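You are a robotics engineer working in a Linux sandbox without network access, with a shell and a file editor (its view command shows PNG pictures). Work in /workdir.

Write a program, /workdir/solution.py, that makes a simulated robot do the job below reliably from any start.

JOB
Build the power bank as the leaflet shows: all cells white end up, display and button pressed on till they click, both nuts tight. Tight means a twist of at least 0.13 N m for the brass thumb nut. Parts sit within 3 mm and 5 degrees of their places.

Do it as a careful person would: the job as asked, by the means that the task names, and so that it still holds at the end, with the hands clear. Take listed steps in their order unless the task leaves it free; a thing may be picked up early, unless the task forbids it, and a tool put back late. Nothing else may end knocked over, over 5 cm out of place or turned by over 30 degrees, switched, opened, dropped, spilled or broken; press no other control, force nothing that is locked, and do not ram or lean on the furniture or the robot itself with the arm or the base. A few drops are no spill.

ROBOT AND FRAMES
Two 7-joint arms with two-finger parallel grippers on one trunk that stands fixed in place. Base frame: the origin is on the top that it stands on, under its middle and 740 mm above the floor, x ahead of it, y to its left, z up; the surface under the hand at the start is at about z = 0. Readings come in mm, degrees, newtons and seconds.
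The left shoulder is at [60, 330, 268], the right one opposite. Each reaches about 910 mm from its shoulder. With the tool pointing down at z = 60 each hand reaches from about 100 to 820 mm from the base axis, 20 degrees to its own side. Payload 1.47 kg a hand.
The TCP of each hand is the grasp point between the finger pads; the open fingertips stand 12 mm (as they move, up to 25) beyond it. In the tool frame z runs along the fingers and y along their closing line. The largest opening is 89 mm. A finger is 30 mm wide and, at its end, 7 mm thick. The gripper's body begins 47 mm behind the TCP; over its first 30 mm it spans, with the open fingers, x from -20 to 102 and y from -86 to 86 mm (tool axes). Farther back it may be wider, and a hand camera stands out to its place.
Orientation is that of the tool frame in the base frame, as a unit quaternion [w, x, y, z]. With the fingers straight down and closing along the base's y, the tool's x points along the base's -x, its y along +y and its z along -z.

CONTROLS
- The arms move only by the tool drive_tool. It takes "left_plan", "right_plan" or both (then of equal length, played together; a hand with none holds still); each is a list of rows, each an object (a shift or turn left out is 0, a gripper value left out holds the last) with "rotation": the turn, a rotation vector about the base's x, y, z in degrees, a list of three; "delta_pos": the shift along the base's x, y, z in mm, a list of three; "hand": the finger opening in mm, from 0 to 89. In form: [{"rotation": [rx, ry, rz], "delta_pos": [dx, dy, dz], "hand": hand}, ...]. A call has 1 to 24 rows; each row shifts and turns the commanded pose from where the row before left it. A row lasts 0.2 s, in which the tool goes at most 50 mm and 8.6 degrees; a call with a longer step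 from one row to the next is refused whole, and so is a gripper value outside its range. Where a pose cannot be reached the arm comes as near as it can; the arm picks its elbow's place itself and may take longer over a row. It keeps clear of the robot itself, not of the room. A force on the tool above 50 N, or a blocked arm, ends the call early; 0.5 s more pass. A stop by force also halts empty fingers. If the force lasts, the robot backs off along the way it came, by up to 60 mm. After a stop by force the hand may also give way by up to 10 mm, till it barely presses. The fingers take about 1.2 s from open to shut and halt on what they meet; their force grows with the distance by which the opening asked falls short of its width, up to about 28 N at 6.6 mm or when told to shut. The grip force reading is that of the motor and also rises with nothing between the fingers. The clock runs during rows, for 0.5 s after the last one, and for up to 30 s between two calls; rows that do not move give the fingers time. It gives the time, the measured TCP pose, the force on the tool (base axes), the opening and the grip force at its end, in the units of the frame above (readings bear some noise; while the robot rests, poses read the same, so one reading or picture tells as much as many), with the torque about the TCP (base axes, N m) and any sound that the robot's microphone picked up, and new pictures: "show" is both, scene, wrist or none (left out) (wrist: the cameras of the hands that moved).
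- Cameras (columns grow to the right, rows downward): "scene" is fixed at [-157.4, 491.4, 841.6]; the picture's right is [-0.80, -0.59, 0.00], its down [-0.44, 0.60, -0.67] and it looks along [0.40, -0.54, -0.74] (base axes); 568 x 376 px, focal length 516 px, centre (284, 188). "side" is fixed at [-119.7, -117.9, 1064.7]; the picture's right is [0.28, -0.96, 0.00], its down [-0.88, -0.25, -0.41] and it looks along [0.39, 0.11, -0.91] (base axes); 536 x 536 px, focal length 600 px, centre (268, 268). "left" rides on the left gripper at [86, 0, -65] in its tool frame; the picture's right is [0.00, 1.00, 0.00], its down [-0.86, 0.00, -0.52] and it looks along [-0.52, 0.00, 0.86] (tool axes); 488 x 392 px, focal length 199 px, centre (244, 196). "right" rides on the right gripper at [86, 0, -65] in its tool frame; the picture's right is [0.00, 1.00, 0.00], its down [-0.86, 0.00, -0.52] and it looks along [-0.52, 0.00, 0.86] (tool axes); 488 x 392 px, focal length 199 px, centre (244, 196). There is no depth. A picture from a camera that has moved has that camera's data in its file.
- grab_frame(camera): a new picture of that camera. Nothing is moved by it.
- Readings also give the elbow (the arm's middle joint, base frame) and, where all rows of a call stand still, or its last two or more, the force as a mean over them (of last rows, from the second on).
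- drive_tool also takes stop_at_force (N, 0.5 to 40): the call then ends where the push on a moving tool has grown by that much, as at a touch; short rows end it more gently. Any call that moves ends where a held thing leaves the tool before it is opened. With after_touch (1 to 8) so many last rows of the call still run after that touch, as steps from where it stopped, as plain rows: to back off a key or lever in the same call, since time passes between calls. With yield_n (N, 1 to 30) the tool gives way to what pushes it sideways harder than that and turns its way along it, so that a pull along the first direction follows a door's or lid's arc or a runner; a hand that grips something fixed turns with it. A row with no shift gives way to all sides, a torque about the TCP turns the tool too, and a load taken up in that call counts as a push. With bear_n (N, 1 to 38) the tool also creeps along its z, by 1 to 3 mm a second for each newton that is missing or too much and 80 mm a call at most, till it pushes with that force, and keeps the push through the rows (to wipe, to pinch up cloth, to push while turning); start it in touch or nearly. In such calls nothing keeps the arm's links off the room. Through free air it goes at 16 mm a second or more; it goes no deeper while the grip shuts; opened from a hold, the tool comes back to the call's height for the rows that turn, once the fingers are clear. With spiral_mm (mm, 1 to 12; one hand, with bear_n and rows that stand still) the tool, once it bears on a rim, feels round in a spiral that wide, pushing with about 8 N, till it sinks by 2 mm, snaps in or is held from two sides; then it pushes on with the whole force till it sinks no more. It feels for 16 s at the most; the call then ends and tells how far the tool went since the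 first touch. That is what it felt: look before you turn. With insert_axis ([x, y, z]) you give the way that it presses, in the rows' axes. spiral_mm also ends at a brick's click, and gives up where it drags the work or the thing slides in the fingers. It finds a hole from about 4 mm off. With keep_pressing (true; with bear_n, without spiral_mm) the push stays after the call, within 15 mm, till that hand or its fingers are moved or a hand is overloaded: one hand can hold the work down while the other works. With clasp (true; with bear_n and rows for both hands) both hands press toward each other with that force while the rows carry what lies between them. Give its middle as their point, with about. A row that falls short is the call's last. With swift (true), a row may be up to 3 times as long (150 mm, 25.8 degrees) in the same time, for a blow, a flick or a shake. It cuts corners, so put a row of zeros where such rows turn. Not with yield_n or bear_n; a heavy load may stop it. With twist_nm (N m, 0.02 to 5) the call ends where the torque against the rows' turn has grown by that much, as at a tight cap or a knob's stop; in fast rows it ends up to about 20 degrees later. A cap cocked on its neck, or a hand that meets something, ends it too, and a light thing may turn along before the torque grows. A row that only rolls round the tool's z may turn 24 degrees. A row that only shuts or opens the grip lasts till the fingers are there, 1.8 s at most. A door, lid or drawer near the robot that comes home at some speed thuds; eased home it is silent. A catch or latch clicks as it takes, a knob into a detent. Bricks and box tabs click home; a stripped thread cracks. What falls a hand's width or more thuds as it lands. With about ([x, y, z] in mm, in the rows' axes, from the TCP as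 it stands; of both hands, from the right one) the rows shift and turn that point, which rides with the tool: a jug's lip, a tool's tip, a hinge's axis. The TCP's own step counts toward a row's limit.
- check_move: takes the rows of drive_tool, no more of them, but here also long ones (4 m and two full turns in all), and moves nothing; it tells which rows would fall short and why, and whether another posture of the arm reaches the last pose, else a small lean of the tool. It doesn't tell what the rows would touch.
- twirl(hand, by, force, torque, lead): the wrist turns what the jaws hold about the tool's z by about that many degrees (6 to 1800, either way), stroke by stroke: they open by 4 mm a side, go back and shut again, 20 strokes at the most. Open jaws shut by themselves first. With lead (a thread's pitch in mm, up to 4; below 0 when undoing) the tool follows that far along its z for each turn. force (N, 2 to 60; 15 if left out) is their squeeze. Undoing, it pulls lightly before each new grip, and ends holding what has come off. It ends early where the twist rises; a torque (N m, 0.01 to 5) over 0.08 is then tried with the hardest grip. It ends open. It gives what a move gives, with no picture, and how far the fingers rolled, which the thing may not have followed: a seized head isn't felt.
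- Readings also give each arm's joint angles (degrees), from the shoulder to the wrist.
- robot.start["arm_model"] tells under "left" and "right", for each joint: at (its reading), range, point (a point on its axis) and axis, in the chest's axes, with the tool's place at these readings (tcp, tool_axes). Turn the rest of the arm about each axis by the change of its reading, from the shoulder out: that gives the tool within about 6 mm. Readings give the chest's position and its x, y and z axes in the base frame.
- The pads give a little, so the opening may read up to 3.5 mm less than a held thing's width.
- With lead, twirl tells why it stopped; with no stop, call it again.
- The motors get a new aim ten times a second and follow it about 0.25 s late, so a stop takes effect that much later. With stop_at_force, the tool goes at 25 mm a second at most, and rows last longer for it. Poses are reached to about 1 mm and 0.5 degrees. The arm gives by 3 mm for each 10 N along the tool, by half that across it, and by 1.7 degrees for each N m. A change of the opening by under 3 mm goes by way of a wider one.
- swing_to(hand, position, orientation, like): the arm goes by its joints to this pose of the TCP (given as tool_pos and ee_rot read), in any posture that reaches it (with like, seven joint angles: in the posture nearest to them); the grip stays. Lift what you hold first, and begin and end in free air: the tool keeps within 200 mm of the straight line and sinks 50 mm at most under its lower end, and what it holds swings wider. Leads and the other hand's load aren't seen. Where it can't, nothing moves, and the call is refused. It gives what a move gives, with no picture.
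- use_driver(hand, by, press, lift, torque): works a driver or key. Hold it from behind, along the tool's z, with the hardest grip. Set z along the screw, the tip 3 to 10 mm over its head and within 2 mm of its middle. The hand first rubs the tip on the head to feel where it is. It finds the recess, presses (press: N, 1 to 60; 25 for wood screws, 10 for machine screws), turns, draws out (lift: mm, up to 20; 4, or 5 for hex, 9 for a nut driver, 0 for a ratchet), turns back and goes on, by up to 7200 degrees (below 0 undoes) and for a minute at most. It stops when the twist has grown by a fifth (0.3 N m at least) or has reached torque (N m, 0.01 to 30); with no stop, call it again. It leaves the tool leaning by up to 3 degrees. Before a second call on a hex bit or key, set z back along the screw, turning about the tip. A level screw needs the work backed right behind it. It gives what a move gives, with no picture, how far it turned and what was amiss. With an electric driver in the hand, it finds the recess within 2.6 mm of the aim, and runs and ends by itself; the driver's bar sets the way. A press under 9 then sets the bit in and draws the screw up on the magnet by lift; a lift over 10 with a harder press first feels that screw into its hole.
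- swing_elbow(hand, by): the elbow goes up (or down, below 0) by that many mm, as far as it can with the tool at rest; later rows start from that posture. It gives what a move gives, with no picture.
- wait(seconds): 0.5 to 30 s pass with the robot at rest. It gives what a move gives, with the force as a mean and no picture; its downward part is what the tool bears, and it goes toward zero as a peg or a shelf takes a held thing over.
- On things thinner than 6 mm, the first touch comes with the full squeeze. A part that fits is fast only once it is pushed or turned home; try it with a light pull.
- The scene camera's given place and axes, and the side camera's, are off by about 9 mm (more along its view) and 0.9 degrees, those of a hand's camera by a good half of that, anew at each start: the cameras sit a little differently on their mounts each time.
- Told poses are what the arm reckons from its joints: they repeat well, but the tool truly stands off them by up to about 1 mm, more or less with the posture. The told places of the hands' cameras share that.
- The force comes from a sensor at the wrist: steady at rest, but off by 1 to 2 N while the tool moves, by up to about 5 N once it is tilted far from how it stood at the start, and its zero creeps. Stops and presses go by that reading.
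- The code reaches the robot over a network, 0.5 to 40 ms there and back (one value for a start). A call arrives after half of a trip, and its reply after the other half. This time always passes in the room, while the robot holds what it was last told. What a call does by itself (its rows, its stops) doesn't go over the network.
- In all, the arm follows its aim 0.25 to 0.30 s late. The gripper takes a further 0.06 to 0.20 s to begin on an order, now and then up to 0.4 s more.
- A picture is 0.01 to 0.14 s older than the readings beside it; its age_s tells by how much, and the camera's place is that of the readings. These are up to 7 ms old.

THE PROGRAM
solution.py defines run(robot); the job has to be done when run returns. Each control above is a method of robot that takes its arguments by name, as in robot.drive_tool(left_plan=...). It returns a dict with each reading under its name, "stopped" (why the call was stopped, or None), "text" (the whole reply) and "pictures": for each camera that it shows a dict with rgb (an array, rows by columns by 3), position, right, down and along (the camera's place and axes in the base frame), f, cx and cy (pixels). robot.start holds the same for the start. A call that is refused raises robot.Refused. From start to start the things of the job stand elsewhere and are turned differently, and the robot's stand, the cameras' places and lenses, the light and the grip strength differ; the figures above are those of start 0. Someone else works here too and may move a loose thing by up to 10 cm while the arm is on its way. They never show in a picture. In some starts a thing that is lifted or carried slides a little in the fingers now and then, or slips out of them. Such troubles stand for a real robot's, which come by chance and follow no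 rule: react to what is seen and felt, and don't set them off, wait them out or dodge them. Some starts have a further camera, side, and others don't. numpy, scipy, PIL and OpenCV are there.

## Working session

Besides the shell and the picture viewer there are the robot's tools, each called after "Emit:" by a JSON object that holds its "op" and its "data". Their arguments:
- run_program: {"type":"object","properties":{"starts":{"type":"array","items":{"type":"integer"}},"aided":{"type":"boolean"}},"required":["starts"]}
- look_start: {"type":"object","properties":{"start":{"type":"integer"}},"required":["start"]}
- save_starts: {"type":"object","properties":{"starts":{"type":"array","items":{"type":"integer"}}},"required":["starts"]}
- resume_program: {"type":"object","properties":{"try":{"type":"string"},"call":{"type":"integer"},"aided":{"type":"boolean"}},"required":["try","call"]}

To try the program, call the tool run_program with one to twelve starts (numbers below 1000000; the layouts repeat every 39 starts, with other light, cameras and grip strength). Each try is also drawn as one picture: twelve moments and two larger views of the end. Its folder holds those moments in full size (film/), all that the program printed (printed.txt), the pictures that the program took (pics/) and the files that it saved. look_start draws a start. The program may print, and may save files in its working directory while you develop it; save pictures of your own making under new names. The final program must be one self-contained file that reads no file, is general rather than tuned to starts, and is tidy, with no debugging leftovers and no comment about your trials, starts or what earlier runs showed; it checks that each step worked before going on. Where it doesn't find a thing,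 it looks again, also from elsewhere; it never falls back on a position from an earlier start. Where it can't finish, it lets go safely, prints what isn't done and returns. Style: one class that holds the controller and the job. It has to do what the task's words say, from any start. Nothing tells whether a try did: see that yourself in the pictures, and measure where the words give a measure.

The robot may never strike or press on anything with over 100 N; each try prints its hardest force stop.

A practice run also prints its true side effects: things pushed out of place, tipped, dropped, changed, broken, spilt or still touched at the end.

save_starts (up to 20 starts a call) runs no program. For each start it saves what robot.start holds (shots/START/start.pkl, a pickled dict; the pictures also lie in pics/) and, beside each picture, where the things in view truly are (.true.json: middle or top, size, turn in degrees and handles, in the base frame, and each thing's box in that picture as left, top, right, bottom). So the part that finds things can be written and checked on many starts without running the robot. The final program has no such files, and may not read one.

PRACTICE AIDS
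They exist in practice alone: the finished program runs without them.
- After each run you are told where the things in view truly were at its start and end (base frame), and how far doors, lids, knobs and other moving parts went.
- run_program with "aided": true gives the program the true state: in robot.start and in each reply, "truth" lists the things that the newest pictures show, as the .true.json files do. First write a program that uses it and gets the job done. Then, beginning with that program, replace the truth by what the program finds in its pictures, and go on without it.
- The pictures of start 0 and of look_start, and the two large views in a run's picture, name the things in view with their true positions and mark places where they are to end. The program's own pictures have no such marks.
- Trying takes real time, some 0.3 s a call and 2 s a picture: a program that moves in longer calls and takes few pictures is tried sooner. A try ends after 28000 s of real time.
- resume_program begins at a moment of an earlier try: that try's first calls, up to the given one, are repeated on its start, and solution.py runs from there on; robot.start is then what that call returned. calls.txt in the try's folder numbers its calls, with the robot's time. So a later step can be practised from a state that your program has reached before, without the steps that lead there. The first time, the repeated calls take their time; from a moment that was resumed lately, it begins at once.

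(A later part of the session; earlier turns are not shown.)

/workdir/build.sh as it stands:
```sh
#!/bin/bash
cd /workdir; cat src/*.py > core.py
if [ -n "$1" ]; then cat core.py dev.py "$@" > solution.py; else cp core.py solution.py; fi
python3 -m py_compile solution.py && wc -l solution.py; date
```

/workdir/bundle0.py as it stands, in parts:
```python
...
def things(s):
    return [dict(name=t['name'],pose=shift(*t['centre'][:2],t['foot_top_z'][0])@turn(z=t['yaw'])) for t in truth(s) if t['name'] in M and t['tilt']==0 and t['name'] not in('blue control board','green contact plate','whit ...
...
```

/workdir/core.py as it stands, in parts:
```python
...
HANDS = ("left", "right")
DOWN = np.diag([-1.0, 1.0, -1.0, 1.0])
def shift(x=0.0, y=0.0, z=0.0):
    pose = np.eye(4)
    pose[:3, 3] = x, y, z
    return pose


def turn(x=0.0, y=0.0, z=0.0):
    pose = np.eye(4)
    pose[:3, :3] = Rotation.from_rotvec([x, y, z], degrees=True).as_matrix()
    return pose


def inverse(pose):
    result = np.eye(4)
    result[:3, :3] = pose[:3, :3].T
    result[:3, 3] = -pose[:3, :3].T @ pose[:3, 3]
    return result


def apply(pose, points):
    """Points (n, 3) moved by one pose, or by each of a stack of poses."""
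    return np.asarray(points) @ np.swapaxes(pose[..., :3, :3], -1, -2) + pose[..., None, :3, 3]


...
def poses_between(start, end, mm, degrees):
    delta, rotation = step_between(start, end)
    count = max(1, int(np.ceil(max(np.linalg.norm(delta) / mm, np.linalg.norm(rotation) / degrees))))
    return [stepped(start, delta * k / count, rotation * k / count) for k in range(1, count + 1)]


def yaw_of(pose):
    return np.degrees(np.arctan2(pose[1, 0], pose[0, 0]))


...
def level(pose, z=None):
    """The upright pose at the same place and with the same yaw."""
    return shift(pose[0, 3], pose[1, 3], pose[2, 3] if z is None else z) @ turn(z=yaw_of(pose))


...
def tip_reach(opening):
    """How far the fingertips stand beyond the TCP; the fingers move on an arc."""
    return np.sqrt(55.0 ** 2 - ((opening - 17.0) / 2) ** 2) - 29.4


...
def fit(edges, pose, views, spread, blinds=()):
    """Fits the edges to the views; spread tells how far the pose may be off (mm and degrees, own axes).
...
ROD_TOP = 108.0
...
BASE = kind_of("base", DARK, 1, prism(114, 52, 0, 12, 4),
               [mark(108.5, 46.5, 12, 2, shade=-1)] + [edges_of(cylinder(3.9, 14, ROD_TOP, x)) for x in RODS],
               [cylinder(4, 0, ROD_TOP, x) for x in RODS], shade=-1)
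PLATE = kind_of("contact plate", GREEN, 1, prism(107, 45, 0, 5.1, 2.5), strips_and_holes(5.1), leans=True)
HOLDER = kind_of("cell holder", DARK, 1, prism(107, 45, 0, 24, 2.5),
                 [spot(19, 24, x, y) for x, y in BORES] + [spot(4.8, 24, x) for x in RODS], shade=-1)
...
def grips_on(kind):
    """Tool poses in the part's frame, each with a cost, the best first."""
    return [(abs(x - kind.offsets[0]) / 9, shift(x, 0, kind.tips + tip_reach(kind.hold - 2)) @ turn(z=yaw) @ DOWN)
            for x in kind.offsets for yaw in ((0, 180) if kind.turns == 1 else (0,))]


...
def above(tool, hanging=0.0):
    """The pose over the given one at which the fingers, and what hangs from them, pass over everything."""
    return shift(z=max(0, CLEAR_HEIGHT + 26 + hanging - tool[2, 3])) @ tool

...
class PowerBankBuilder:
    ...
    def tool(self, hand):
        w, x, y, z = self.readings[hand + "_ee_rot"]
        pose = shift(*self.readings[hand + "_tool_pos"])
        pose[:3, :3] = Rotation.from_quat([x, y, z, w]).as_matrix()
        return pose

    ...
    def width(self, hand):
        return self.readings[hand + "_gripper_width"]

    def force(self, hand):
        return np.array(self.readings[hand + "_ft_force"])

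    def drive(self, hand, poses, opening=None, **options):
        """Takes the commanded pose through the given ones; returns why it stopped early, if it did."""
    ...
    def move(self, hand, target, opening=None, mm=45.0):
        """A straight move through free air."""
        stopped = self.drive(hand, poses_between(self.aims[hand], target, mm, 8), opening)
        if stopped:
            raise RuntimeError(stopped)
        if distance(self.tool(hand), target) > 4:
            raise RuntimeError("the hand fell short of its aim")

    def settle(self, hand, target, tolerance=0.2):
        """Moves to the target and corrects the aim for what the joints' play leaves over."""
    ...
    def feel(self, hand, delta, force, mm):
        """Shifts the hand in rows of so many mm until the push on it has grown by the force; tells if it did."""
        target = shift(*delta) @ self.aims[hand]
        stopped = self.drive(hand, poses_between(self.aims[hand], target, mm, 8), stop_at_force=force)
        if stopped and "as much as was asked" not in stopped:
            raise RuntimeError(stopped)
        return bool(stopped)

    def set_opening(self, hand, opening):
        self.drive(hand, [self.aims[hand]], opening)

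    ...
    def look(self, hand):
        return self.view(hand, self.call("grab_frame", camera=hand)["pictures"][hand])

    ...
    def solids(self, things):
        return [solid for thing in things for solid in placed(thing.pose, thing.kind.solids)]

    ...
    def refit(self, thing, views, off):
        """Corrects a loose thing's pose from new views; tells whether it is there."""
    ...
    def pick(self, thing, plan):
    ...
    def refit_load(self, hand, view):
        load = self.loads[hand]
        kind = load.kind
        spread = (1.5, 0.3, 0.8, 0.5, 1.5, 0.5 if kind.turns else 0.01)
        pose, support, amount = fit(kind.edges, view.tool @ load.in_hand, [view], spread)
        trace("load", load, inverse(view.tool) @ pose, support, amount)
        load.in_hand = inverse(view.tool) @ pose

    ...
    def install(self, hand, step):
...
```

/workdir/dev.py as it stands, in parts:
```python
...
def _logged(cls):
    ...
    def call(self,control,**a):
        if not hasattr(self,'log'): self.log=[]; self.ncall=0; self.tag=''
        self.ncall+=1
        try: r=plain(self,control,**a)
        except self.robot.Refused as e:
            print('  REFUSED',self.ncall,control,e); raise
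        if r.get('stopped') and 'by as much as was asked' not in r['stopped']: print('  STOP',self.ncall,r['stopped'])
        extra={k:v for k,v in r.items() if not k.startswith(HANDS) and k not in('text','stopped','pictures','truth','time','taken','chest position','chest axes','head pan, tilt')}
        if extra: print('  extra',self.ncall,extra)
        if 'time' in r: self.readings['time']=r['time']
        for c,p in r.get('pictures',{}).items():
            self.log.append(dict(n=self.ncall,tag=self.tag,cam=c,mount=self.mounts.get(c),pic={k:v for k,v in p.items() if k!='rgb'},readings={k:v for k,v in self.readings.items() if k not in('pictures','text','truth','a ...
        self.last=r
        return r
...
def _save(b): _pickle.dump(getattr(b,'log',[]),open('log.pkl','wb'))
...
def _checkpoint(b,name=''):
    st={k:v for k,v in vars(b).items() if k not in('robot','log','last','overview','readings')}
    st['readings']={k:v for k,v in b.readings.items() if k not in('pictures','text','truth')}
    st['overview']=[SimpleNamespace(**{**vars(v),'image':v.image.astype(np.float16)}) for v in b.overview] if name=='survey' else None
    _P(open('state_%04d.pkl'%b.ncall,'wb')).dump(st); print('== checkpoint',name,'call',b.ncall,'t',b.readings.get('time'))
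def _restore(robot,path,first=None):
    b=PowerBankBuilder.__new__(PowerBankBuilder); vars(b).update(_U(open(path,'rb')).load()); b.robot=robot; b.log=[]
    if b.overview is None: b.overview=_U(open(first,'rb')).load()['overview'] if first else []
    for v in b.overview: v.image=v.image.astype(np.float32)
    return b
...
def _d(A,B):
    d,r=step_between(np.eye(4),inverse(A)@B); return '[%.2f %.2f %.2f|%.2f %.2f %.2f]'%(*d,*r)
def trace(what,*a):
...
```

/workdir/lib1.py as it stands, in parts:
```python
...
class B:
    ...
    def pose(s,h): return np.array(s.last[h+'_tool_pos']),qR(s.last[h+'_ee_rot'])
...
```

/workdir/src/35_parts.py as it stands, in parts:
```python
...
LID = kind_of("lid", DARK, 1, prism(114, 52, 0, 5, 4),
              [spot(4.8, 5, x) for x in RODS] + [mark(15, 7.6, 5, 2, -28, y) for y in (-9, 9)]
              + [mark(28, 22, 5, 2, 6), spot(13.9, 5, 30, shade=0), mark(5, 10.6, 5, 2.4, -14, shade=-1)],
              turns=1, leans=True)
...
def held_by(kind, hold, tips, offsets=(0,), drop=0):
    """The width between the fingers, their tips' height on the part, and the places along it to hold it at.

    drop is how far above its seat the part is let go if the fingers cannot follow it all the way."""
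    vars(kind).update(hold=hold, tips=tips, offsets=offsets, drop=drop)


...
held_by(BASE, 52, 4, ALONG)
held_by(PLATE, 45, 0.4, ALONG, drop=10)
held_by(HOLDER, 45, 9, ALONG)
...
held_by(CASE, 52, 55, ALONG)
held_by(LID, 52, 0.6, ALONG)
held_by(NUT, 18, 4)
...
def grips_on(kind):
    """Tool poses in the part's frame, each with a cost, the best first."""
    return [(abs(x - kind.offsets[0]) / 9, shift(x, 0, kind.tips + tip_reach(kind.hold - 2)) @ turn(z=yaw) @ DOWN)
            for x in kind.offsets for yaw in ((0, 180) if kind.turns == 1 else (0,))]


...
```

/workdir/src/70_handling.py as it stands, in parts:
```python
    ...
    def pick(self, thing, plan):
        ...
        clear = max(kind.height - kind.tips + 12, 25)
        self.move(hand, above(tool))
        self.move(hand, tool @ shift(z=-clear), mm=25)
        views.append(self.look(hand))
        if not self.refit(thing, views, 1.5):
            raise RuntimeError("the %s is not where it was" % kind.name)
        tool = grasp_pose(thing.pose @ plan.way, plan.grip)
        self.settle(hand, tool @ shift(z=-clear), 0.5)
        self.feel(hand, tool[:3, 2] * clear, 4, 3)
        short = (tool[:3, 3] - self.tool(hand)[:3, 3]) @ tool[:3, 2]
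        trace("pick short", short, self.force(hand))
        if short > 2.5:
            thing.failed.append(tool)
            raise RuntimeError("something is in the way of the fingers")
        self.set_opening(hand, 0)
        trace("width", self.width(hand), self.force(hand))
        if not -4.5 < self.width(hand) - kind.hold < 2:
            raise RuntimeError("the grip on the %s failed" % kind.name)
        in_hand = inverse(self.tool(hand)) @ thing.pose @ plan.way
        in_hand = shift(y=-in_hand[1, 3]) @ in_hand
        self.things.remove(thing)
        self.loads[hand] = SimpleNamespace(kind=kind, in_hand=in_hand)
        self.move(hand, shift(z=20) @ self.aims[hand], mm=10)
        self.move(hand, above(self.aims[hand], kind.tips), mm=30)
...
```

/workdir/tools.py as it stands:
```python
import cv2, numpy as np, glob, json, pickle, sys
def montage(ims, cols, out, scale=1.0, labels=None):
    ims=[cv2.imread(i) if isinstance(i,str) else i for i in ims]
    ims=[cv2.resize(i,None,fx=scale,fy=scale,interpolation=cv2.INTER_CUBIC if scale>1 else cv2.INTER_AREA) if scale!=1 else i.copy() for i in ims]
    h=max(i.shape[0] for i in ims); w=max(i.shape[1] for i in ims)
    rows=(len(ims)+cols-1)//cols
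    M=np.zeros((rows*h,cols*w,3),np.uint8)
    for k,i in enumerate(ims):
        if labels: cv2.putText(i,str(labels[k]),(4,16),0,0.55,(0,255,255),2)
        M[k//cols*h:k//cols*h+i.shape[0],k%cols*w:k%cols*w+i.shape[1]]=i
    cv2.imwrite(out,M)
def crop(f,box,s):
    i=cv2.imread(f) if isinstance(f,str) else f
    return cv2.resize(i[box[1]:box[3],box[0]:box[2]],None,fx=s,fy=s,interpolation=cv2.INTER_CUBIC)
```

```bash
cd /workdir && cat > exp_a.py <<'E'
def S(kind,seats,entry,target): return SimpleNamespace(kind=kind,seats=seats,entry=entry,target=target)
def under(b,hand,frame): return (inverse(frame)@b.tool(hand)@b.loads[hand].in_hand)
def do(b,step,floor,force=4):
    kind=step.kind; b.tag=kind.name.split()[-1]; print('---',kind.name,b.ncall,b.readings.get('time'))
    thing=[t for t in b.things if t.kind is kind][0]
    plan=b.plan(thing,[b.built[0].pose@s for s in step.seats]); hand=plan.hand
    print('plan',hand,round(plan.cost,1),plan.opening)
    b.pick(thing,plan)
    seat,frame,drop=b.install(hand,step)
    load=b.loads[hand]
    b.settle(hand,shift(z=step.entry+2.5-seat[2,3])@frame@seat@inverse(load.in_hand))
    print('settled',_d(seat,under(b,hand,frame)))
    hit=b.feel(hand,(0,0,-7),2.5,0.7); z=under(b,hand,frame)[2,3]; print('entry',hit,'%.2f'%z,b.force(hand),b.readings[hand+'_ft_torque'])
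    if hit: b.look(hand); raise RuntimeError('blocked')
    hit=b.feel(hand,(0,0,floor-z),force,2.5); z=under(b,hand,frame)[2,3]; print('seat',hit,'%.2f'%z,b.force(hand),b.readings[hand+'_ft_torque'])
    b.look(hand)
    b.set_opening(hand,kind.hold+5); b.loads[hand]=None
    b.move(hand,above(b.aims[hand]),mm=25)
    part=SimpleNamespace(kind=kind,seat=seat,pose=frame@seat); b.built.append(part)
    v=b.look(hand); pose,s,n=fit(kind.edges,part.pose,[v],(1,1,3,0.5,0.5,0.5),b.solids(b.built[:-1])); trace('refit',part,pose,s,n)
    _checkpoint(b,kind.name)
    return hand,part
def touch(b,hand,x,y,z0,z1,yaw=None):
    base=b.built[0].pose; T=level(b.aims[hand]); R=T[:3,:3]
    T=shift(*apply(base,[(x,y,z0+tip_reach(0))])[0])@turn(z=yaw_of(b.aims[hand])-180)@DOWN
    b.move(hand,above(T),0); b.move(hand,T,mm=20); hit=b.feel(hand,(0,0,z1-z0),3,1.0)
    print('touch',x,y,hit,'%.2f'%(b.tool(hand)[2,3]-tip_reach(0)-base[2,3])); b.move(hand,above(b.aims[hand]),mm=25)
def run(robot):
    b=_restore(robot,'/workdir/runs/007_start1/state_0067.pkl')
    try:
        base=[t for t in b.things if t.kind is BASE][0]; b.things.remove(base); base.seat=np.eye(4); b.built=[base]
        for t in b.things: t.failed=[]
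        hand,part=do(b,S(PLATE,[shift(z=3)],ROD_TOP,BASE),0)
        touch(b,hand,0,0,20,0)
        do(b,S(HOLDER,[shift(z=8)],ROD_TOP,BASE),0)
    finally: _save(b)
E
./build.sh exp_a.py
```

```text
1303 solution.py
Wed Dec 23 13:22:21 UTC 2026
```

Emit:
{"op": "resume_program", "data": {"try": "007_start1", "call": 67}}

```text
start 1: the program crashed; ended at 161 s after 13 calls; force stops 0; side effects: none; picture: runs/008_start1/film.png
truly, at the start (base frame, mm): power bank base middle [174.0, 30.0, 54.0], turned -13.0 degrees; green contact plate middle [179.0, -114.0, 7.0], turned -110.0 degrees; black cell holder middle [78.0, -120.0, 12.0], turned 104.0 degrees; purple cell middle [255.0, 268.0, 33.0], turned -90.0 degrees; purple cell middle [255.0, 217.0, 33.0], turned -43.0 degrees; purple cell middle [255.0, 168.0, 33.0], turned 4.0 degrees; purple cell middle [255.0, 117.0, 33.0], turned 51.0 degrees; purple cell middle [234.0, 313.0, 33.0], turned -74.0 degrees; purple cell middle [205.0, 217.0, 33.0], turned 145.0 degrees; purple cell middle [205.0, 168.0, 33.0], turned -168.0 degrees; purple cell middle [205.0, 117.0, 33.0], turned -121.0 degrees; orange cell cap middle [292.0, -183.0, 7.0], turned -71.0 degrees; white spacer middle [159.0, -215.0, 5.0], turned 158.0 degrees; white spacer middle [261.0, -38.0, 5.0], turned 45.0 degrees; blue control board middle [321.0, 249.0, 13.0], turned -83.0 degrees; silver case middle [393.0, 38.0, 40.0], turned 54.0 degrees
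truly, at the end (base frame, mm): power bank base middle [174.0, 30.0, 54.0], turned -13.0 degrees; green contact plate middle [172.0, -112.0, 3.0], turned -111.0 degrees; black cell holder middle [78.0, -120.0, 12.0], turned 104.0 degrees; purple cell middle [255.0, 268.0, 33.0], turned -90.0 degrees; purple cell middle [255.0, 217.0, 33.0], turned -43.0 degrees; purple cell middle [255.0, 168.0, 33.0], turned 4.0 degrees; purple cell middle [255.0, 117.0, 33.0], turned 51.0 degrees; purple cell middle [234.0, 313.0, 33.0], turned -74.0 degrees; purple cell middle [205.0, 217.0, 33.0], turned 145.0 degrees; purple cell middle [205.0, 168.0, 33.0], turned -168.0 degrees; purple cell middle [205.0, 117.0, 33.0], turned -121.0 degrees; orange cell cap middle [292.0, -183.0, 7.0], turned -71.0 degrees; white spacer middle [159.0, -215.0, 5.0], turned 158.0 degrees; white spacer middle [261.0, -38.0, 5.0], turned 45.0 degrees; blue control board middle [321.0, 249.0, 13.0], turned -83.0 degrees; silver case middle [393.0, 38.0, 40.0], turned 54.0 degrees
--- contact plate 67 140.2
plan left 5.6 54
  refit plate (179.7 -111.4 3.4 y70.5 t9.4) [2.78 1.08 -0.97|1.25 -0.35 -0.12] 0.71/271
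  refit plate (179.8 -111.7 4.7 y70.4 t10.8) [-0.24 -0.48 1.28|-1.48 0.79 -0.01] 0.67/561
  pick short 0.86 [0.1 0.1 0.1]
  STOP 80 stopped in row 1 (left hand): the held thing left the tool; the commanded pose is now the measured one
  extra 80 {'stopped in row 1 (left hand)': 'the held thing left the tool; the commanded pose is now the measured one'}
  width 0.0 [ 0.2 -0.1  0.2]
Traceback (most recent call last):
  File "solution.py", line 1300, in run
    hand,part=do(b,S(PLATE,[shift(z=3)],ROD_TOP,BASE),0)
              ~~^^^^^^^^^^^^^^^^^^^^^^^^^^^^^^^^^^^^^^^^
  File "solution.py", line 1275, in do
    b.pick(thing,plan)
    ~~~~~~^^^^^^^^^^^^
  File "solution.py", line 1151, in pick
    raise RuntimeError("the grip on the %s failed" % kind.name)
RuntimeError: the grip on the contact plate failed
```

```bash
cd /workdir && ls runs/008_start1/pics runs/008_start1/film; python3 -c "
from tools import *
fs=sorted(glob.glob('runs/008_start1/pics/0[1-9]*_left.png')+glob.glob('runs/008_start1/pics/00[1-9]*_left.png'))[-2:]
f=sorted(glob.glob('runs/008_start1/film/*.png'))
print(cv2.imread(f[-1]).shape)
montage([crop(x,(94,40,394,280),2.4) for x in fs]+f[-1:],3,'v/a.png')"
```

```text
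runs/008_start1/film:
00_0s.png
01_13s.png
02_20s.png
03_39s.png
04_51s.png
05_59s.png
06_99s.png
07_106s.png
08_120s.png
09_135s.png
10_143s.png
11_161s.png

runs/008_start1/pics:
083_right.json
083_right.png
092_left.json
092_left.png
095_left.json
095_left.png
(400, 640, 3)
```

View /workdir/v/a.png

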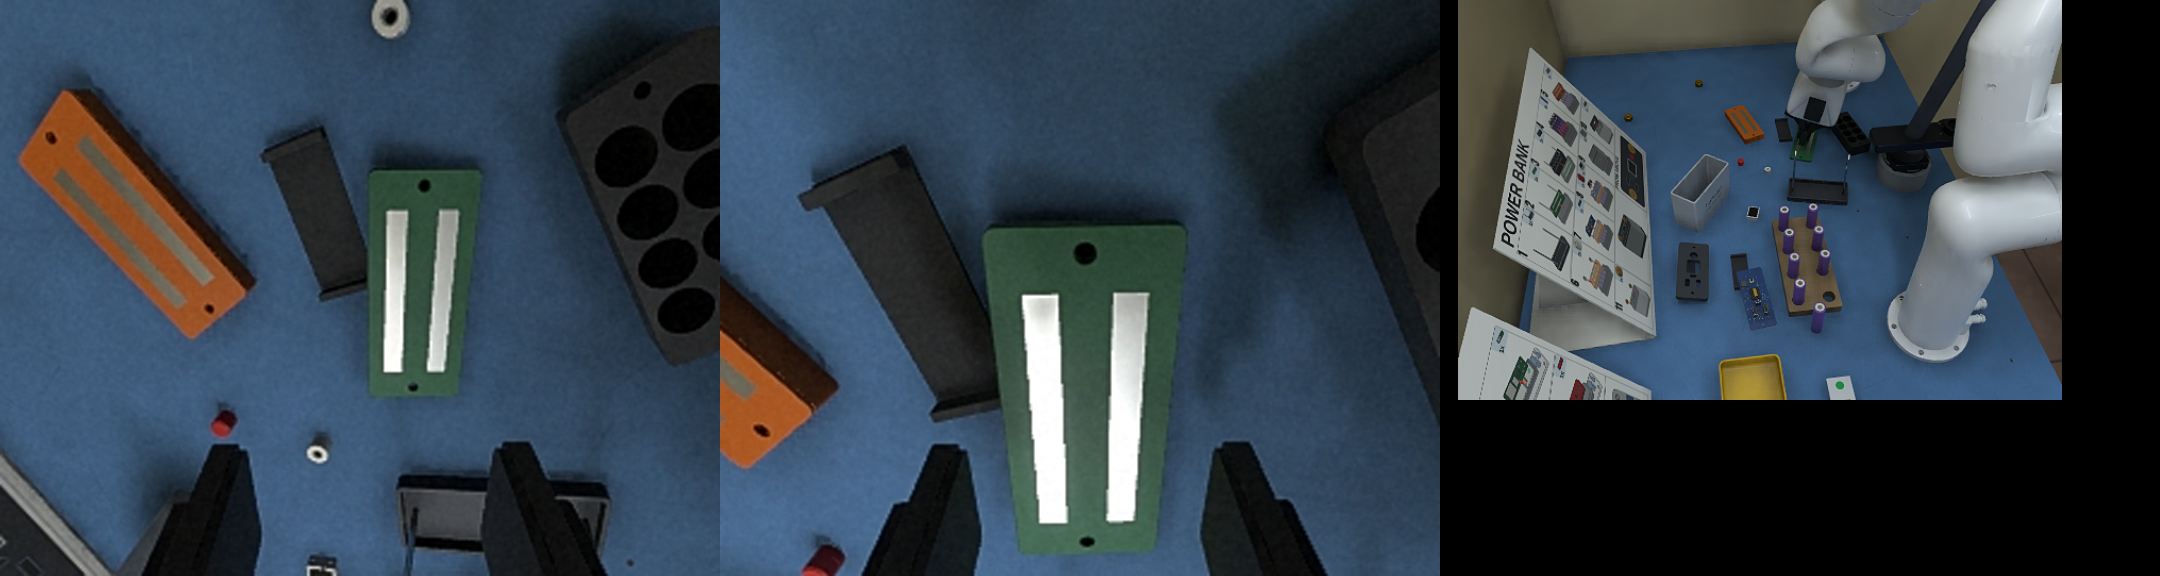

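```bash
cd /workdir && cat >> dev.py <<'E'
def _sync(b,n):
    b.readings.update({k:v for k,v in b.robot.start.items() if k.startswith(HANDS)}); b.aims={h:b.tool(h) for h in HANDS}; b.ncall=n
E
sed -n '1,/^def run/p' exp_a.py | head -n -1 > exp_lib.py
cat > exp_b.py <<'E'
def run(robot):
    b=_restore(robot,'/workdir/runs/007_start1/state_0067.pkl'); _sync(b,80); hand='left'
    try:
        base=[t for t in b.things if t.kind is BASE][0]; b.things.remove(base); base.seat=np.eye(4); b.built=[base]
        for t in b.things: t.failed=[]
        th=[t for t in b.things if t.kind is PLATE][0]; th.pose=shift(172,-112,0)@turn(z=69)
        grip=grips_on(PLATE)[0][1]; way=turn(z=0) if (th.pose@grip)[:3,0]@b.tool(hand)[:3,0]>0 else turn(z=180)
        b.move(hand,shift(z=40)@b.aims[hand],54)
        for tips in (None,1,2,3,3.7):
            b.move(hand,shift(z=35)@level(th.pose,0)@way@grip,54)
            b.refit(th,[b.look(hand)],2)
            T=level(th.pose,0)@way@shift(-14*way[0,0]*0)@grip
            b.settle(hand,shift(z=5)@T)
            if tips is None:
                hit=b.feel(hand,(0,0,-10),2,0.7); z0=b.tool(hand)[2,3]; print('table',hit,z0,b.width(hand),tip_reach(b.width(hand)),b.force(hand)); table=z0-tip_reach(b.width(hand)); tips=0
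            T[2,3]=table+tip_reach(44)+tips; b.settle(hand,T,0.1)
            r=b.drive(hand,[b.aims[hand]],0); print('tips',tips,b.tool(hand)[2,3],'w',b.width(hand),b.readings[hand+'_grasp_force'],b.force(hand),r)
            if r: continue
            r=b.drive(hand,poses_between(b.aims[hand],shift(z=10)@b.aims[hand],5,5)); print(' lifted',b.width(hand),b.force(hand),r); b.look(hand)
            b.drive(hand,poses_between(b.aims[hand],shift(z=-10)@b.aims[hand],5,5)); b.set_opening(hand,54)
    finally: _save(b)
E
./build.sh exp_lib.py exp_b.py
```

```text
1317 solution.py
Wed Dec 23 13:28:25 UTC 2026
```

Emit:
{"op": "resume_program", "data": {"try": "008_start1", "call": 80}}

```text
start 1: the program ran to its end; ended at 231 s after 85 calls; force stops 0; side effects: none; picture: runs/009_start1/film.png
truly, at the start (base frame, mm): power bank base middle [174.0, 30.0, 54.0], turned -13.0 degrees; green contact plate middle [179.0, -114.0, 7.0], turned -110.0 degrees; black cell holder middle [78.0, -120.0, 12.0], turned 104.0 degrees; purple cell middle [255.0, 268.0, 33.0], turned -90.0 degrees; purple cell middle [255.0, 217.0, 33.0], turned -43.0 degrees; purple cell middle [255.0, 168.0, 33.0], turned 4.0 degrees; purple cell middle [255.0, 117.0, 33.0], turned 51.0 degrees; purple cell middle [234.0, 313.0, 33.0], turned -74.0 degrees; purple cell middle [205.0, 217.0, 33.0], turned 145.0 degrees; purple cell middle [205.0, 168.0, 33.0], turned -168.0 degrees; purple cell middle [205.0, 117.0, 33.0], turned -121.0 degrees; orange cell cap middle [292.0, -183.0, 7.0], turned -71.0 degrees; white spacer middle [159.0, -215.0, 5.0], turned 158.0 degrees; white spacer middle [261.0, -38.0, 5.0], turned 45.0 degrees; blue control board middle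 [321.0, 249.0, 13.0], turned -83.0 degrees; silver case middle [393.0, 38.0, 40.0], turned 54.0 degrees
truly, at the end (base frame, mm): power bank base middle [174.0, 30.0, 54.0], turned -13.0 degrees; green contact plate middle [172.0, -112.0, 3.0], turned -111.0 degrees; black cell holder middle [78.0, -120.0, 12.0], turned 104.0 degrees; purple cell middle [255.0, 268.0, 33.0], turned -90.0 degrees; purple cell middle [255.0, 217.0, 33.0], turned -43.0 degrees; purple cell middle [255.0, 168.0, 33.0], turned 4.0 degrees; purple cell middle [255.0, 117.0, 33.0], turned 51.0 degrees; purple cell middle [234.0, 313.0, 33.0], turned -74.0 degrees; purple cell middle [205.0, 217.0, 33.0], turned 145.0 degrees; purple cell middle [205.0, 168.0, 33.0], turned -168.0 degrees; purple cell middle [205.0, 117.0, 33.0], turned -121.0 degrees; orange cell cap middle [292.0, -183.0, 7.0], turned -71.0 degrees; white spacer middle [159.0, -215.0, 5.0], turned 158.0 degrees; white spacer middle [261.0, -38.0, 5.0], turned 45.0 degrees; blue control board middle [321.0, 249.0, 13.0], turned -83.0 degrees; silver case middle [393.0, 38.0, 40.0], turned 54.0 degrees
  refit plate (172.1 -110.8 0.5 y69.4 t0.6) [1.14 0.35 0.55|0.01 -0.57 0.43] 0.72/288
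  extra 89 {'stopped in row 2 (left hand)': "the force on the tool changed by as much as was asked; the commanded pose now lies on the row's line, as far along as the tool got"}
table True 29.9 53.6 22.466270349814053 [0.  0.  0.5]
tips 0 31.7 w 0.0 22.5 [-0.2 -0.3  0.3] None
 lifted 0.0 [ 0.2 -0.6 -0.1] None
  refit plate (172.1 -110.9 0.3 y69.5 t0.9) [-0.05 -0.09 -0.21|-0.69 -0.07 0.03] 0.70/288
tips 1 31.5 w 0.0 20.7 [0.  0.1 0.3] None
 lifted 0.0 [-0.3 -0.1  0. ] None
  refit plate (171.9 -110.7 -0.0 y69.4 t1.0) [0.14 0.28 -0.35|0.84 -0.31 -0.03] 0.73/288
tips 2 33.4 w 0.0 23.1 [ 0.  -0.3  0.2] None
 lifted 0.0 [ 0.5 -0.3  0.1] None
  refit plate (172.2 -110.8 0.2 y69.5 t0.9) [-0.00 -0.33 0.21|-0.15 0.03 0.05] 0.72/287
tips 3 34.1 w 0.0 16.1 [-0.3 -0.2  0.2] None
 lifted 0.0 [-0.2  0.1  0.1] None
  refit plate (172.2 -110.7 0.6 y69.4 t1.0) [0.03 0.06 0.44|0.58 0.13 -0.05] 0.72/288
tips 3.7 34.8 w 0.0 22.5 [-0.4  0.   0.4] None
 lifted 0.0 [ 0.1 -0.1  0.2] None
```

```bash
cd /workdir && sed -i 's/T=level(th.pose,0)@way@shift(-14\*way\[0,0\]\*0)@grip/T=level(th.pose,0)@way@grip@shift(-27)/' exp_b.py && ./build.sh exp_lib.py exp_b.py
```

```text
1317 solution.py
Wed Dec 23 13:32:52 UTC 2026
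```

Emit:
{"op": "resume_program", "data": {"try": "008_start1", "call": 80}}

```text
start 1: the program ran to its end; ended at 237 s after 87 calls; force stops 0; side effects: none; picture: runs/010_start1/film.png
truly, at the start (base frame, mm): power bank base middle [174.0, 30.0, 54.0], turned -13.0 degrees; green contact plate middle [179.0, -114.0, 7.0], turned -110.0 degrees; black cell holder middle [78.0, -120.0, 12.0], turned 104.0 degrees; purple cell middle [255.0, 268.0, 33.0], turned -90.0 degrees; purple cell middle [255.0, 217.0, 33.0], turned -43.0 degrees; purple cell middle [255.0, 168.0, 33.0], turned 4.0 degrees; purple cell middle [255.0, 117.0, 33.0], turned 51.0 degrees; purple cell middle [234.0, 313.0, 33.0], turned -74.0 degrees; purple cell middle [205.0, 217.0, 33.0], turned 145.0 degrees; purple cell middle [205.0, 168.0, 33.0], turned -168.0 degrees; purple cell middle [205.0, 117.0, 33.0], turned -121.0 degrees; orange cell cap middle [292.0, -183.0, 7.0], turned -71.0 degrees; white spacer middle [159.0, -215.0, 5.0], turned 158.0 degrees; white spacer middle [261.0, -38.0, 5.0], turned 45.0 degrees; blue control board middle [321.0, 249.0, 13.0], turned -83.0 degrees; silver case middle [393.0, 38.0, 40.0], turned 54.0 degrees
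truly, at the end (base frame, mm): power bank base middle [174.0, 30.0, 54.0], turned -13.0 degrees; green contact plate middle [170.0, -113.0, 3.0], turned -110.0 degrees; black cell holder middle [78.0, -120.0, 12.0], turned 104.0 degrees; purple cell middle [255.0, 268.0, 33.0], turned -90.0 degrees; purple cell middle [255.0, 217.0, 33.0], turned -43.0 degrees; purple cell middle [255.0, 168.0, 33.0], turned 4.0 degrees; purple cell middle [255.0, 117.0, 33.0], turned 51.0 degrees; purple cell middle [234.0, 313.0, 33.0], turned -74.0 degrees; purple cell middle [205.0, 217.0, 33.0], turned 145.0 degrees; purple cell middle [205.0, 168.0, 33.0], turned -168.0 degrees; purple cell middle [205.0, 117.0, 33.0], turned -121.0 degrees; orange cell cap middle [292.0, -183.0, 7.0], turned -71.0 degrees; white spacer middle [261.0, -38.0, 5.0], turned 45.0 degrees; blue control board middle [321.0, 249.0, 13.0], turned -83.0 degrees; silver case middle [393.0, 38.0, 40.0], turned 54.0 degrees; grey top plate middle [419.0, 187.0, 12.0], turned -94.0 degrees
  refit plate (172.0 -110.7 0.3 y69.4 t0.7) [1.17 0.45 0.33|0.18 -0.63 0.41] 0.72/287
  extra 89 {'stopped in row 14 (left hand)': "the force on the tool changed by as much as was asked; the commanded pose now lies on the row's line, as far along as the tool got"}
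table True 21.9 53.6 22.466270349814053 [0.5 0.1 0.7]
tips 0 23.9 w 44.8 26.9 [0.1 0.  0.6] None
 lifted 44.8 [-0.3 -0.2  0.2] None
  refit plate (172.2 -110.9 0.2 y69.5 t0.8) [-0.11 -0.26 -0.12|-0.19 -0.19 0.08] 0.71/288
tips 1 23.8 w 45.2 27.9 [-0.3 -0.3  0.3] None
 lifted 45.2 [-0.1 -0.1 -0.2] None
  refit plate (172.3 -111.3 0.3 y69.4 t0.8) [-0.31 -0.27 0.09|-0.02 0.07 -0.07] 0.73/288
tips 2 28.8 w 0.0 22.3 [-1.   1.1  8.3] None
  STOP 130 stopped in row 3 (left hand): the held thing left the tool; the commanded pose is now the measured one
  extra 130 {'stopped in row 3 (left hand)': 'the held thing left the tool; the commanded pose is now the measured one'}
 lifted 0.0 [ 0.  -0.5  0.2] stopped in row 3 (left hand): the held thing left the tool; the commanded pose is now the measured one
  refit plate (171.0 -111.3 0.1 y69.6 t0.8) [-0.48 1.26 -0.15|0.10 -0.03 0.18] 0.73/288
tips 3 28.7 w 0.0 21.8 [-0.8  1.5  8.2] None
  STOP 147 stopped in row 2 (left hand): the held thing left the tool; the commanded pose is now the measured one
  extra 147 {'stopped in row 2 (left hand)': 'the held thing left the tool; the commanded pose is now the measured one'}
 lifted 0.0 [ 0.6 -0.1  0.9] stopped in row 2 (left hand): the held thing left the tool; the commanded pose is now the measured one
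  refit plate (170.8 -111.0 -0.0 y70.1 t1.1) [0.27 0.31 -0.16|0.59 -0.12 0.46] 0.73/287
tips 3.7 28.7 w 0.0 21.8 [-2.  -0.4  5.1] None
  STOP 164 stopped in row 2 (left hand): the held thing left the tool; the commanded pose is now the measured one
  extra 164 {'stopped in row 2 (left hand)': 'the held thing left the tool; the commanded pose is now the measured one'}
 lifted 0.0 [0.1 0.2 0.1] stopped in row 2 (left hand): the held thing left the tool; the commanded pose is now the measured one
```

```bash
cd /workdir && python3 - <<'E'
s=open('exp_b.py').read()
s=s.replace("for tips in (None,1,2,3,3.7):","for tips in (None,1.5,2,2.5,3,2.0001):")
s=s.replace("r=b.drive(hand,[b.aims[hand]],0); print(","""b.set_opening(hand,47); w=[b.width(hand)]
            for o in (43.5,40,0) if tips!=2.0001 else (41,): b.set_opening(hand,o); w+=[(b.width(hand),b.readings[hand+'_grasp_force'],round(b.tool(hand)[2,3],1))]
            r=None; print(w); print(""")
s=s.replace("b.refit(th,[b.look(hand)],2)","b.refit(th,[b.look(hand)],2) if tips in (None,2.5,2.0001) else 0").replace("; b.look(hand)\n","\n")
open('exp_b.py','w').write(s)
E
./build.sh exp_lib.py exp_b.py
```

```text
1319 solution.py
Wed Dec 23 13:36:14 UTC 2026
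```

Emit:
{"op": "resume_program", "data": {"try": "008_start1", "call": 80}}

```text
start 1: the program ran to its end; ended at 262 s after 111 calls; force stops 0; side effects: none; picture: runs/011_start1/film.png
truly, at the start (base frame, mm): power bank base middle [174.0, 30.0, 54.0], turned -13.0 degrees; green contact plate middle [179.0, -114.0, 7.0], turned -110.0 degrees; black cell holder middle [78.0, -120.0, 12.0], turned 104.0 degrees; purple cell middle [255.0, 268.0, 33.0], turned -90.0 degrees; purple cell middle [255.0, 217.0, 33.0], turned -43.0 degrees; purple cell middle [255.0, 168.0, 33.0], turned 4.0 degrees; purple cell middle [255.0, 117.0, 33.0], turned 51.0 degrees; purple cell middle [234.0, 313.0, 33.0], turned -74.0 degrees; purple cell middle [205.0, 217.0, 33.0], turned 145.0 degrees; purple cell middle [205.0, 168.0, 33.0], turned -168.0 degrees; purple cell middle [205.0, 117.0, 33.0], turned -121.0 degrees; orange cell cap middle [292.0, -183.0, 7.0], turned -71.0 degrees; white spacer middle [159.0, -215.0, 5.0], turned 158.0 degrees; white spacer middle [261.0, -38.0, 5.0], turned 45.0 degrees; blue control board middle [321.0, 249.0, 13.0], turned -83.0 degrees; silver case middle [393.0, 38.0, 40.0], turned 54.0 degrees
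truly, at the end (base frame, mm): power bank base middle [174.0, 30.0, 54.0], turned -13.0 degrees; green contact plate middle [172.0, -111.0, 3.0], turned -110.0 degrees; black cell holder middle [78.0, -120.0, 12.0], turned 104.0 degrees; purple cell middle [255.0, 268.0, 33.0], turned -90.0 degrees; purple cell middle [255.0, 217.0, 33.0], turned -43.0 degrees; purple cell middle [255.0, 168.0, 33.0], turned 4.0 degrees; purple cell middle [255.0, 117.0, 33.0], turned 51.0 degrees; purple cell middle [234.0, 313.0, 33.0], turned -74.0 degrees; purple cell middle [205.0, 217.0, 33.0], turned 145.0 degrees; purple cell middle [205.0, 168.0, 33.0], turned -168.0 degrees; purple cell middle [205.0, 117.0, 33.0], turned -121.0 degrees; orange cell cap middle [292.0, -183.0, 7.0], turned -71.0 degrees; white spacer middle [159.0, -215.0, 5.0], turned 158.0 degrees; white spacer middle [261.0, -38.0, 5.0], turned 45.0 degrees; blue control board middle [321.0, 249.0, 13.0], turned -83.0 degrees; silver case middle [393.0, 38.0, 40.0], turned 54.0 degrees
  refit plate (172.0 -110.8 0.3 y69.4 t0.7) [1.14 0.48 0.32|0.40 -0.53 0.41] 0.72/287
  extra 89 {'stopped in row 13 (left hand)': "the force on the tool changed by as much as was asked; the commanded pose now lies on the row's line, as far along as the tool got"}
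table True 21.6 53.6 22.466270349814053 [0.4 0.2 0.4]
[46.7, (44.8, 5.1, np.float64(23.0)), (44.8, 15.4, np.float64(23.0)), (44.8, 27.0, np.float64(23.0))]
tips 0 23.0 w 44.8 27.0 [ 0.  -0.3  0.2] None
 lifted 44.8 [-0.3  0.2 -0.1] None
[46.7, (44.8, 5.1, np.float64(24.6)), (44.8, 16.1, np.float64(24.6)), (44.8, 27.3, np.float64(24.8))]
tips 1.5 24.8 w 44.8 27.3 [0.  0.4 1. ] None
 lifted 44.8 [ 0.1 -0.3 -0.2] None
[46.7, (44.8, 3.9, np.float64(25.3)), (44.8, 15.7, np.float64(25.4)), (44.8, 26.9, np.float64(25.4))]
tips 2 25.4 w 44.8 26.9 [ 0.  -0.4  0.3] None
 lifted 44.8 [-0.1 -0.1  0. ] None
  refit plate (172.6 -109.3 0.0 y69.6 t1.0) [1.62 -0.12 -0.30|0.19 -0.26 0.23] 0.71/287
[46.7, (44.8, 4.6, np.float64(25.1)), (44.8, 18.2, np.float64(25.2)), (44.8, 27.4, np.float64(25.2))]
tips 2.5 25.2 w 44.8 27.4 [0.2 0.1 0.1] None
 lifted 44.8 [-0.2 -0.4  0. ] None
  STOP 170 stopped in row 1 (left hand): the held thing left the tool; the commanded pose is now the measured one
  extra 170 {'stopped in row 1 (left hand)': 'the held thing left the tool; the commanded pose is now the measured one'}
[46.7, (44.8, 4.6, np.float64(25.9)), (37.6, 0.1, np.float64(28.8)), (0.0, 20.1, np.float64(28.7))]
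tips 3 28.7 w 0.0 20.1 [-0.6 -0.2  1.4] None
 lifted 0.0 [-0.2 -0.1  0.3] None
  refit plate (171.5 -109.8 0.4 y70.3 t1.0) [-0.85 0.90 0.38|-1.39 0.18 0.66] 0.71/288
[46.4, (44.8, 13.4, np.float64(24.5))]
tips 2.0001 24.5 w 44.8 13.4 [-0.1 -0.2  1. ] None
 lifted 44.8 [0.1 0.  0.2] None
```

```bash
cd /workdir && python3 - <<'E'
p='src/70_handling.py'; s=open(p).read()
s=s.replace("""        self.feel(hand, tool[:3, 2] * clear, 4, 3)
""","""        if not self.feel(hand, tool[:3, 2] * (clear - 3), 3, 3):
            self.feel(hand, tool[:3, 2] * (3 + 4 * (kind.tips < 1)), 2, 1)
""")
s=s.replace("""        self.set_opening(hand, 0)
""","""        self.set_opening(hand, kind.hold - 2)
        self.set_opening(hand, 0)
""")
open(p,'w').write(s)
p='src/20_robot.py'; s=open(p).read(); s=s.replace("- 29.4","- 29.8"); open(p,'w').write(s)
p='src/35_parts.py'; s=open(p).read(); s=s.replace("held_by(PLATE, 45, 0.4,","held_by(PLATE, 45, 0,").replace("held_by(LID, 52, 0.6","held_by(LID, 52, -1").replace("kind.hold - 2)) @","kind.hold)) @"); open(p,'w').write(s)
p='dev.py'; s=open(p).read(); s=s.replace("if not k.startswith(HANDS) and k not in(","if not k.startswith(HANDS+('stopped',)) and k not in("); open(p,'w').write(s)
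E
cat > exp_a.py <<'E'
def run(robot):
    b=_restore(robot,'/workdir/runs/007_start1/state_0067.pkl')
    try:
        base=[t for t in b.things if t.kind is BASE][0]; b.things.remove(base); base.seat=np.eye(4); b.built=[base]
        for t in b.things: t.failed=[]
        hand,part=do(b,S(PLATE,[shift(z=3)],ROD_TOP,BASE),0)
        touch(b,hand,0,0,20,0)
        do(b,S(HOLDER,[shift(z=8)],ROD_TOP,BASE),0)
    finally: _save(b)
E
./build.sh exp_lib.py exp_a.py
```

```text
1307 solution.py
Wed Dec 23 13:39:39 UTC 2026
```

Emit:
{"op": "resume_program", "data": {"try": "007_start1", "call": 67}}

```text
start 1: the program crashed; ended at 170 s after 21 calls; force stops 0; side effects: none; picture: runs/012_start1/film.png
truly, at the start (base frame, mm): power bank base middle [174.0, 30.0, 54.0], turned -13.0 degrees; green contact plate middle [179.0, -114.0, 7.0], turned -110.0 degrees; black cell holder middle [78.0, -120.0, 12.0], turned 104.0 degrees; purple cell middle [255.0, 268.0, 33.0], turned -90.0 degrees; purple cell middle [255.0, 217.0, 33.0], turned -43.0 degrees; purple cell middle [255.0, 168.0, 33.0], turned 4.0 degrees; purple cell middle [255.0, 117.0, 33.0], turned 51.0 degrees; purple cell middle [234.0, 313.0, 33.0], turned -74.0 degrees; purple cell middle [205.0, 217.0, 33.0], turned 145.0 degrees; purple cell middle [205.0, 168.0, 33.0], turned -168.0 degrees; purple cell middle [205.0, 117.0, 33.0], turned -121.0 degrees; orange cell cap middle [292.0, -183.0, 7.0], turned -71.0 degrees; white spacer middle [159.0, -215.0, 5.0], turned 158.0 degrees; white spacer middle [261.0, -38.0, 5.0], turned 45.0 degrees; blue control board middle [321.0, 249.0, 13.0], turned -83.0 degrees; silver case middle [393.0, 38.0, 40.0], turned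 54.0 degrees
truly, at the end (base frame, mm): power bank base middle [174.0, 30.0, 54.0], turned -13.0 degrees; green contact plate middle [146.0, 124.0, 11.0], turned -56.0 degrees; black cell holder middle [78.0, -120.0, 12.0], turned 104.0 degrees; purple cell middle [255.0, 268.0, 33.0], turned -90.0 degrees; purple cell middle [255.0, 217.0, 33.0], turned -43.0 degrees; purple cell middle [255.0, 168.0, 33.0], turned 4.0 degrees; purple cell middle [255.0, 117.0, 33.0], turned 51.0 degrees; purple cell middle [234.0, 313.0, 33.0], turned -74.0 degrees; purple cell middle [205.0, 217.0, 33.0], turned 145.0 degrees; purple cell middle [205.0, 168.0, 33.0], turned -168.0 degrees; purple cell middle [205.0, 117.0, 33.0], turned -121.0 degrees; orange cell cap middle [292.0, -183.0, 7.0], turned -71.0 degrees; white spacer middle [159.0, -215.0, 5.0], turned 158.0 degrees; white spacer middle [261.0, -38.0, 5.0], turned 45.0 degrees; blue control board middle [321.0, 249.0, 13.0], turned -83.0 degrees; silver case middle [393.0, 38.0, 40.0], turned 54.0 degrees
--- contact plate 67 140.2
plan left 6.0 54
  refit plate (179.2 -111.7 4.7 y70.5 t9.8) [2.33 1.20 0.38|0.84 -0.12 -0.12] 0.76/271
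  refit plate (179.4 -111.6 4.9 y70.4 t10.5) [0.19 -0.23 0.24|-0.71 0.58 -0.03] 0.70/561
  pick short -0.63 [-0.1 -0.1  1. ]
  width 44.8 [-0.3  0.6  3.6]
  STOP 88 stopped in row 2 (left hand): the held thing left the tool; the commanded pose is now the measured one
  extra 88 {'heard': 'thud'}
Traceback (most recent call last):
  File "solution.py", line 1304, in run
    hand,part=do(b,S(PLATE,[shift(z=3)],ROD_TOP,BASE),0)
              ~~^^^^^^^^^^^^^^^^^^^^^^^^^^^^^^^^^^^^^^^^
  File "solution.py", line 1280, in do
    seat,frame,drop=b.install(hand,step)
                    ~~~~~~~~~^^^^^^^^^^^
  File "solution.py", line 1212, in install
    views = self.look_from(hand, [(-45, 45, 0), (-45, -45, 0), (-45, 0, 0), (0, 50, 0), (0, -50, 0)])
  File "solution.py", line 1197, in look_from
    self.move(hand, tool)
    ~~~~~~~~~^^^^^^^^^^^^
  File "solution.py", line 801, in move
    raise RuntimeError(stopped)
RuntimeError: stopped in row 2 (left hand): the held thing left the tool; the commanded pose is now the measured one
```

```bash
cd /workdir && tail -22 runs/012_start1/calls.txt; ls runs/012_start1/film
```

```text
67 140.2 s grab_frame
68 142.9 s swing_to
69 144.5 s swing_to
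70 147.0 s swing_to
71 148.4 s drive_tool
72 150.3 s swing_to
73 152.9 s swing_to
74 152.9 s grab_frame
75 153.8 s drive_tool
76 155.2 s drive_tool
77 155.2 s grab_frame
78 156.1 s drive_tool
79 156.8 s drive_tool
80 159.0 s drive_tool
81 160.7 s drive_tool
82 161.9 s drive_tool
83 163.0 s drive_tool
84 164.2 s drive_tool
85 165.6 s drive_tool
86 166.8 s swing_to
87 169.1 s swing_to
88 170.5 s drive_tool
00_140s.png
01_140s.png
02_148s.png
03_148s.png
04_148s.png
05_157s.png
06_157s.png
07_166s.png
08_166s.png
09_166s.png
10_170s.png
11_170s.png
```

View /workdir/runs/012_start1/film.png

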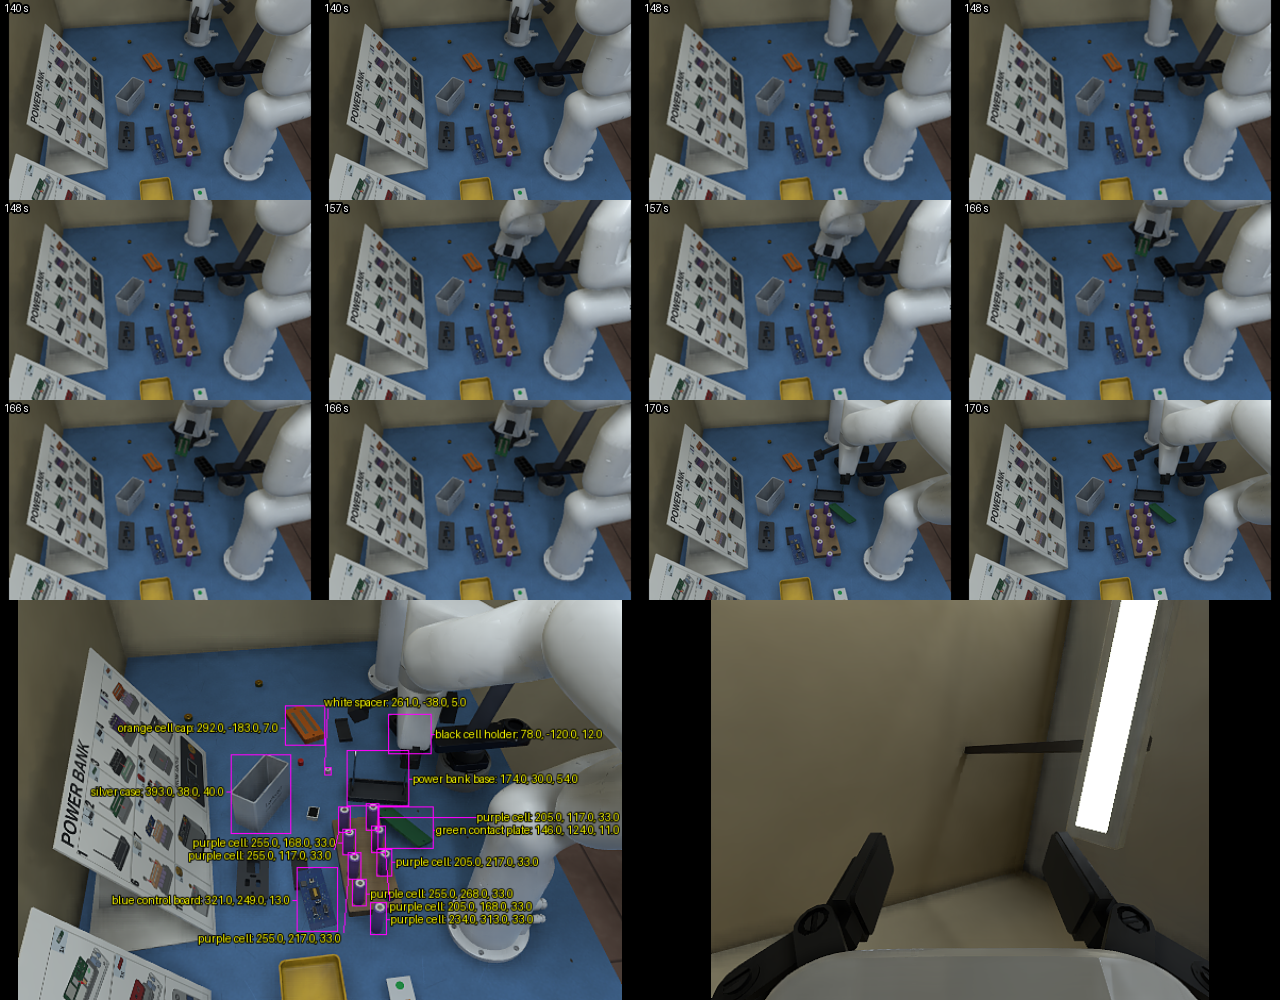

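```bash
cd /workdir && cat > exp_b.py <<'E'
def run(robot):
    b=_restore(robot,'/workdir/runs/007_start1/state_0067.pkl'); _sync(b,85); hand='left'
    try:
        b.loads[hand]=SimpleNamespace(kind=PLATE,in_hand=inverse(grips_on(PLATE)[0][1]))
        def chk(t):
            print(t,b.readings['time'] if 'time' in b.readings else 0,b.width(hand),b.readings[hand+'_grasp_force'],b.force(hand),end=''); b.refit_load(hand,b.look(hand))
        chk('start'); b.call('wait',seconds=6); chk('waited')
        for k in range(6):
            r=b.drive(hand,poses_between(b.aims[hand],shift(45*(-1)**k,45*(-1)**k)@b.aims[hand],45,8)); chk('moved')
            if r: break
    finally: _save(b)
E
./build.sh exp_lib.py exp_b.py
```

```text
1309 solution.py
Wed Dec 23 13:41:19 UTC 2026
```

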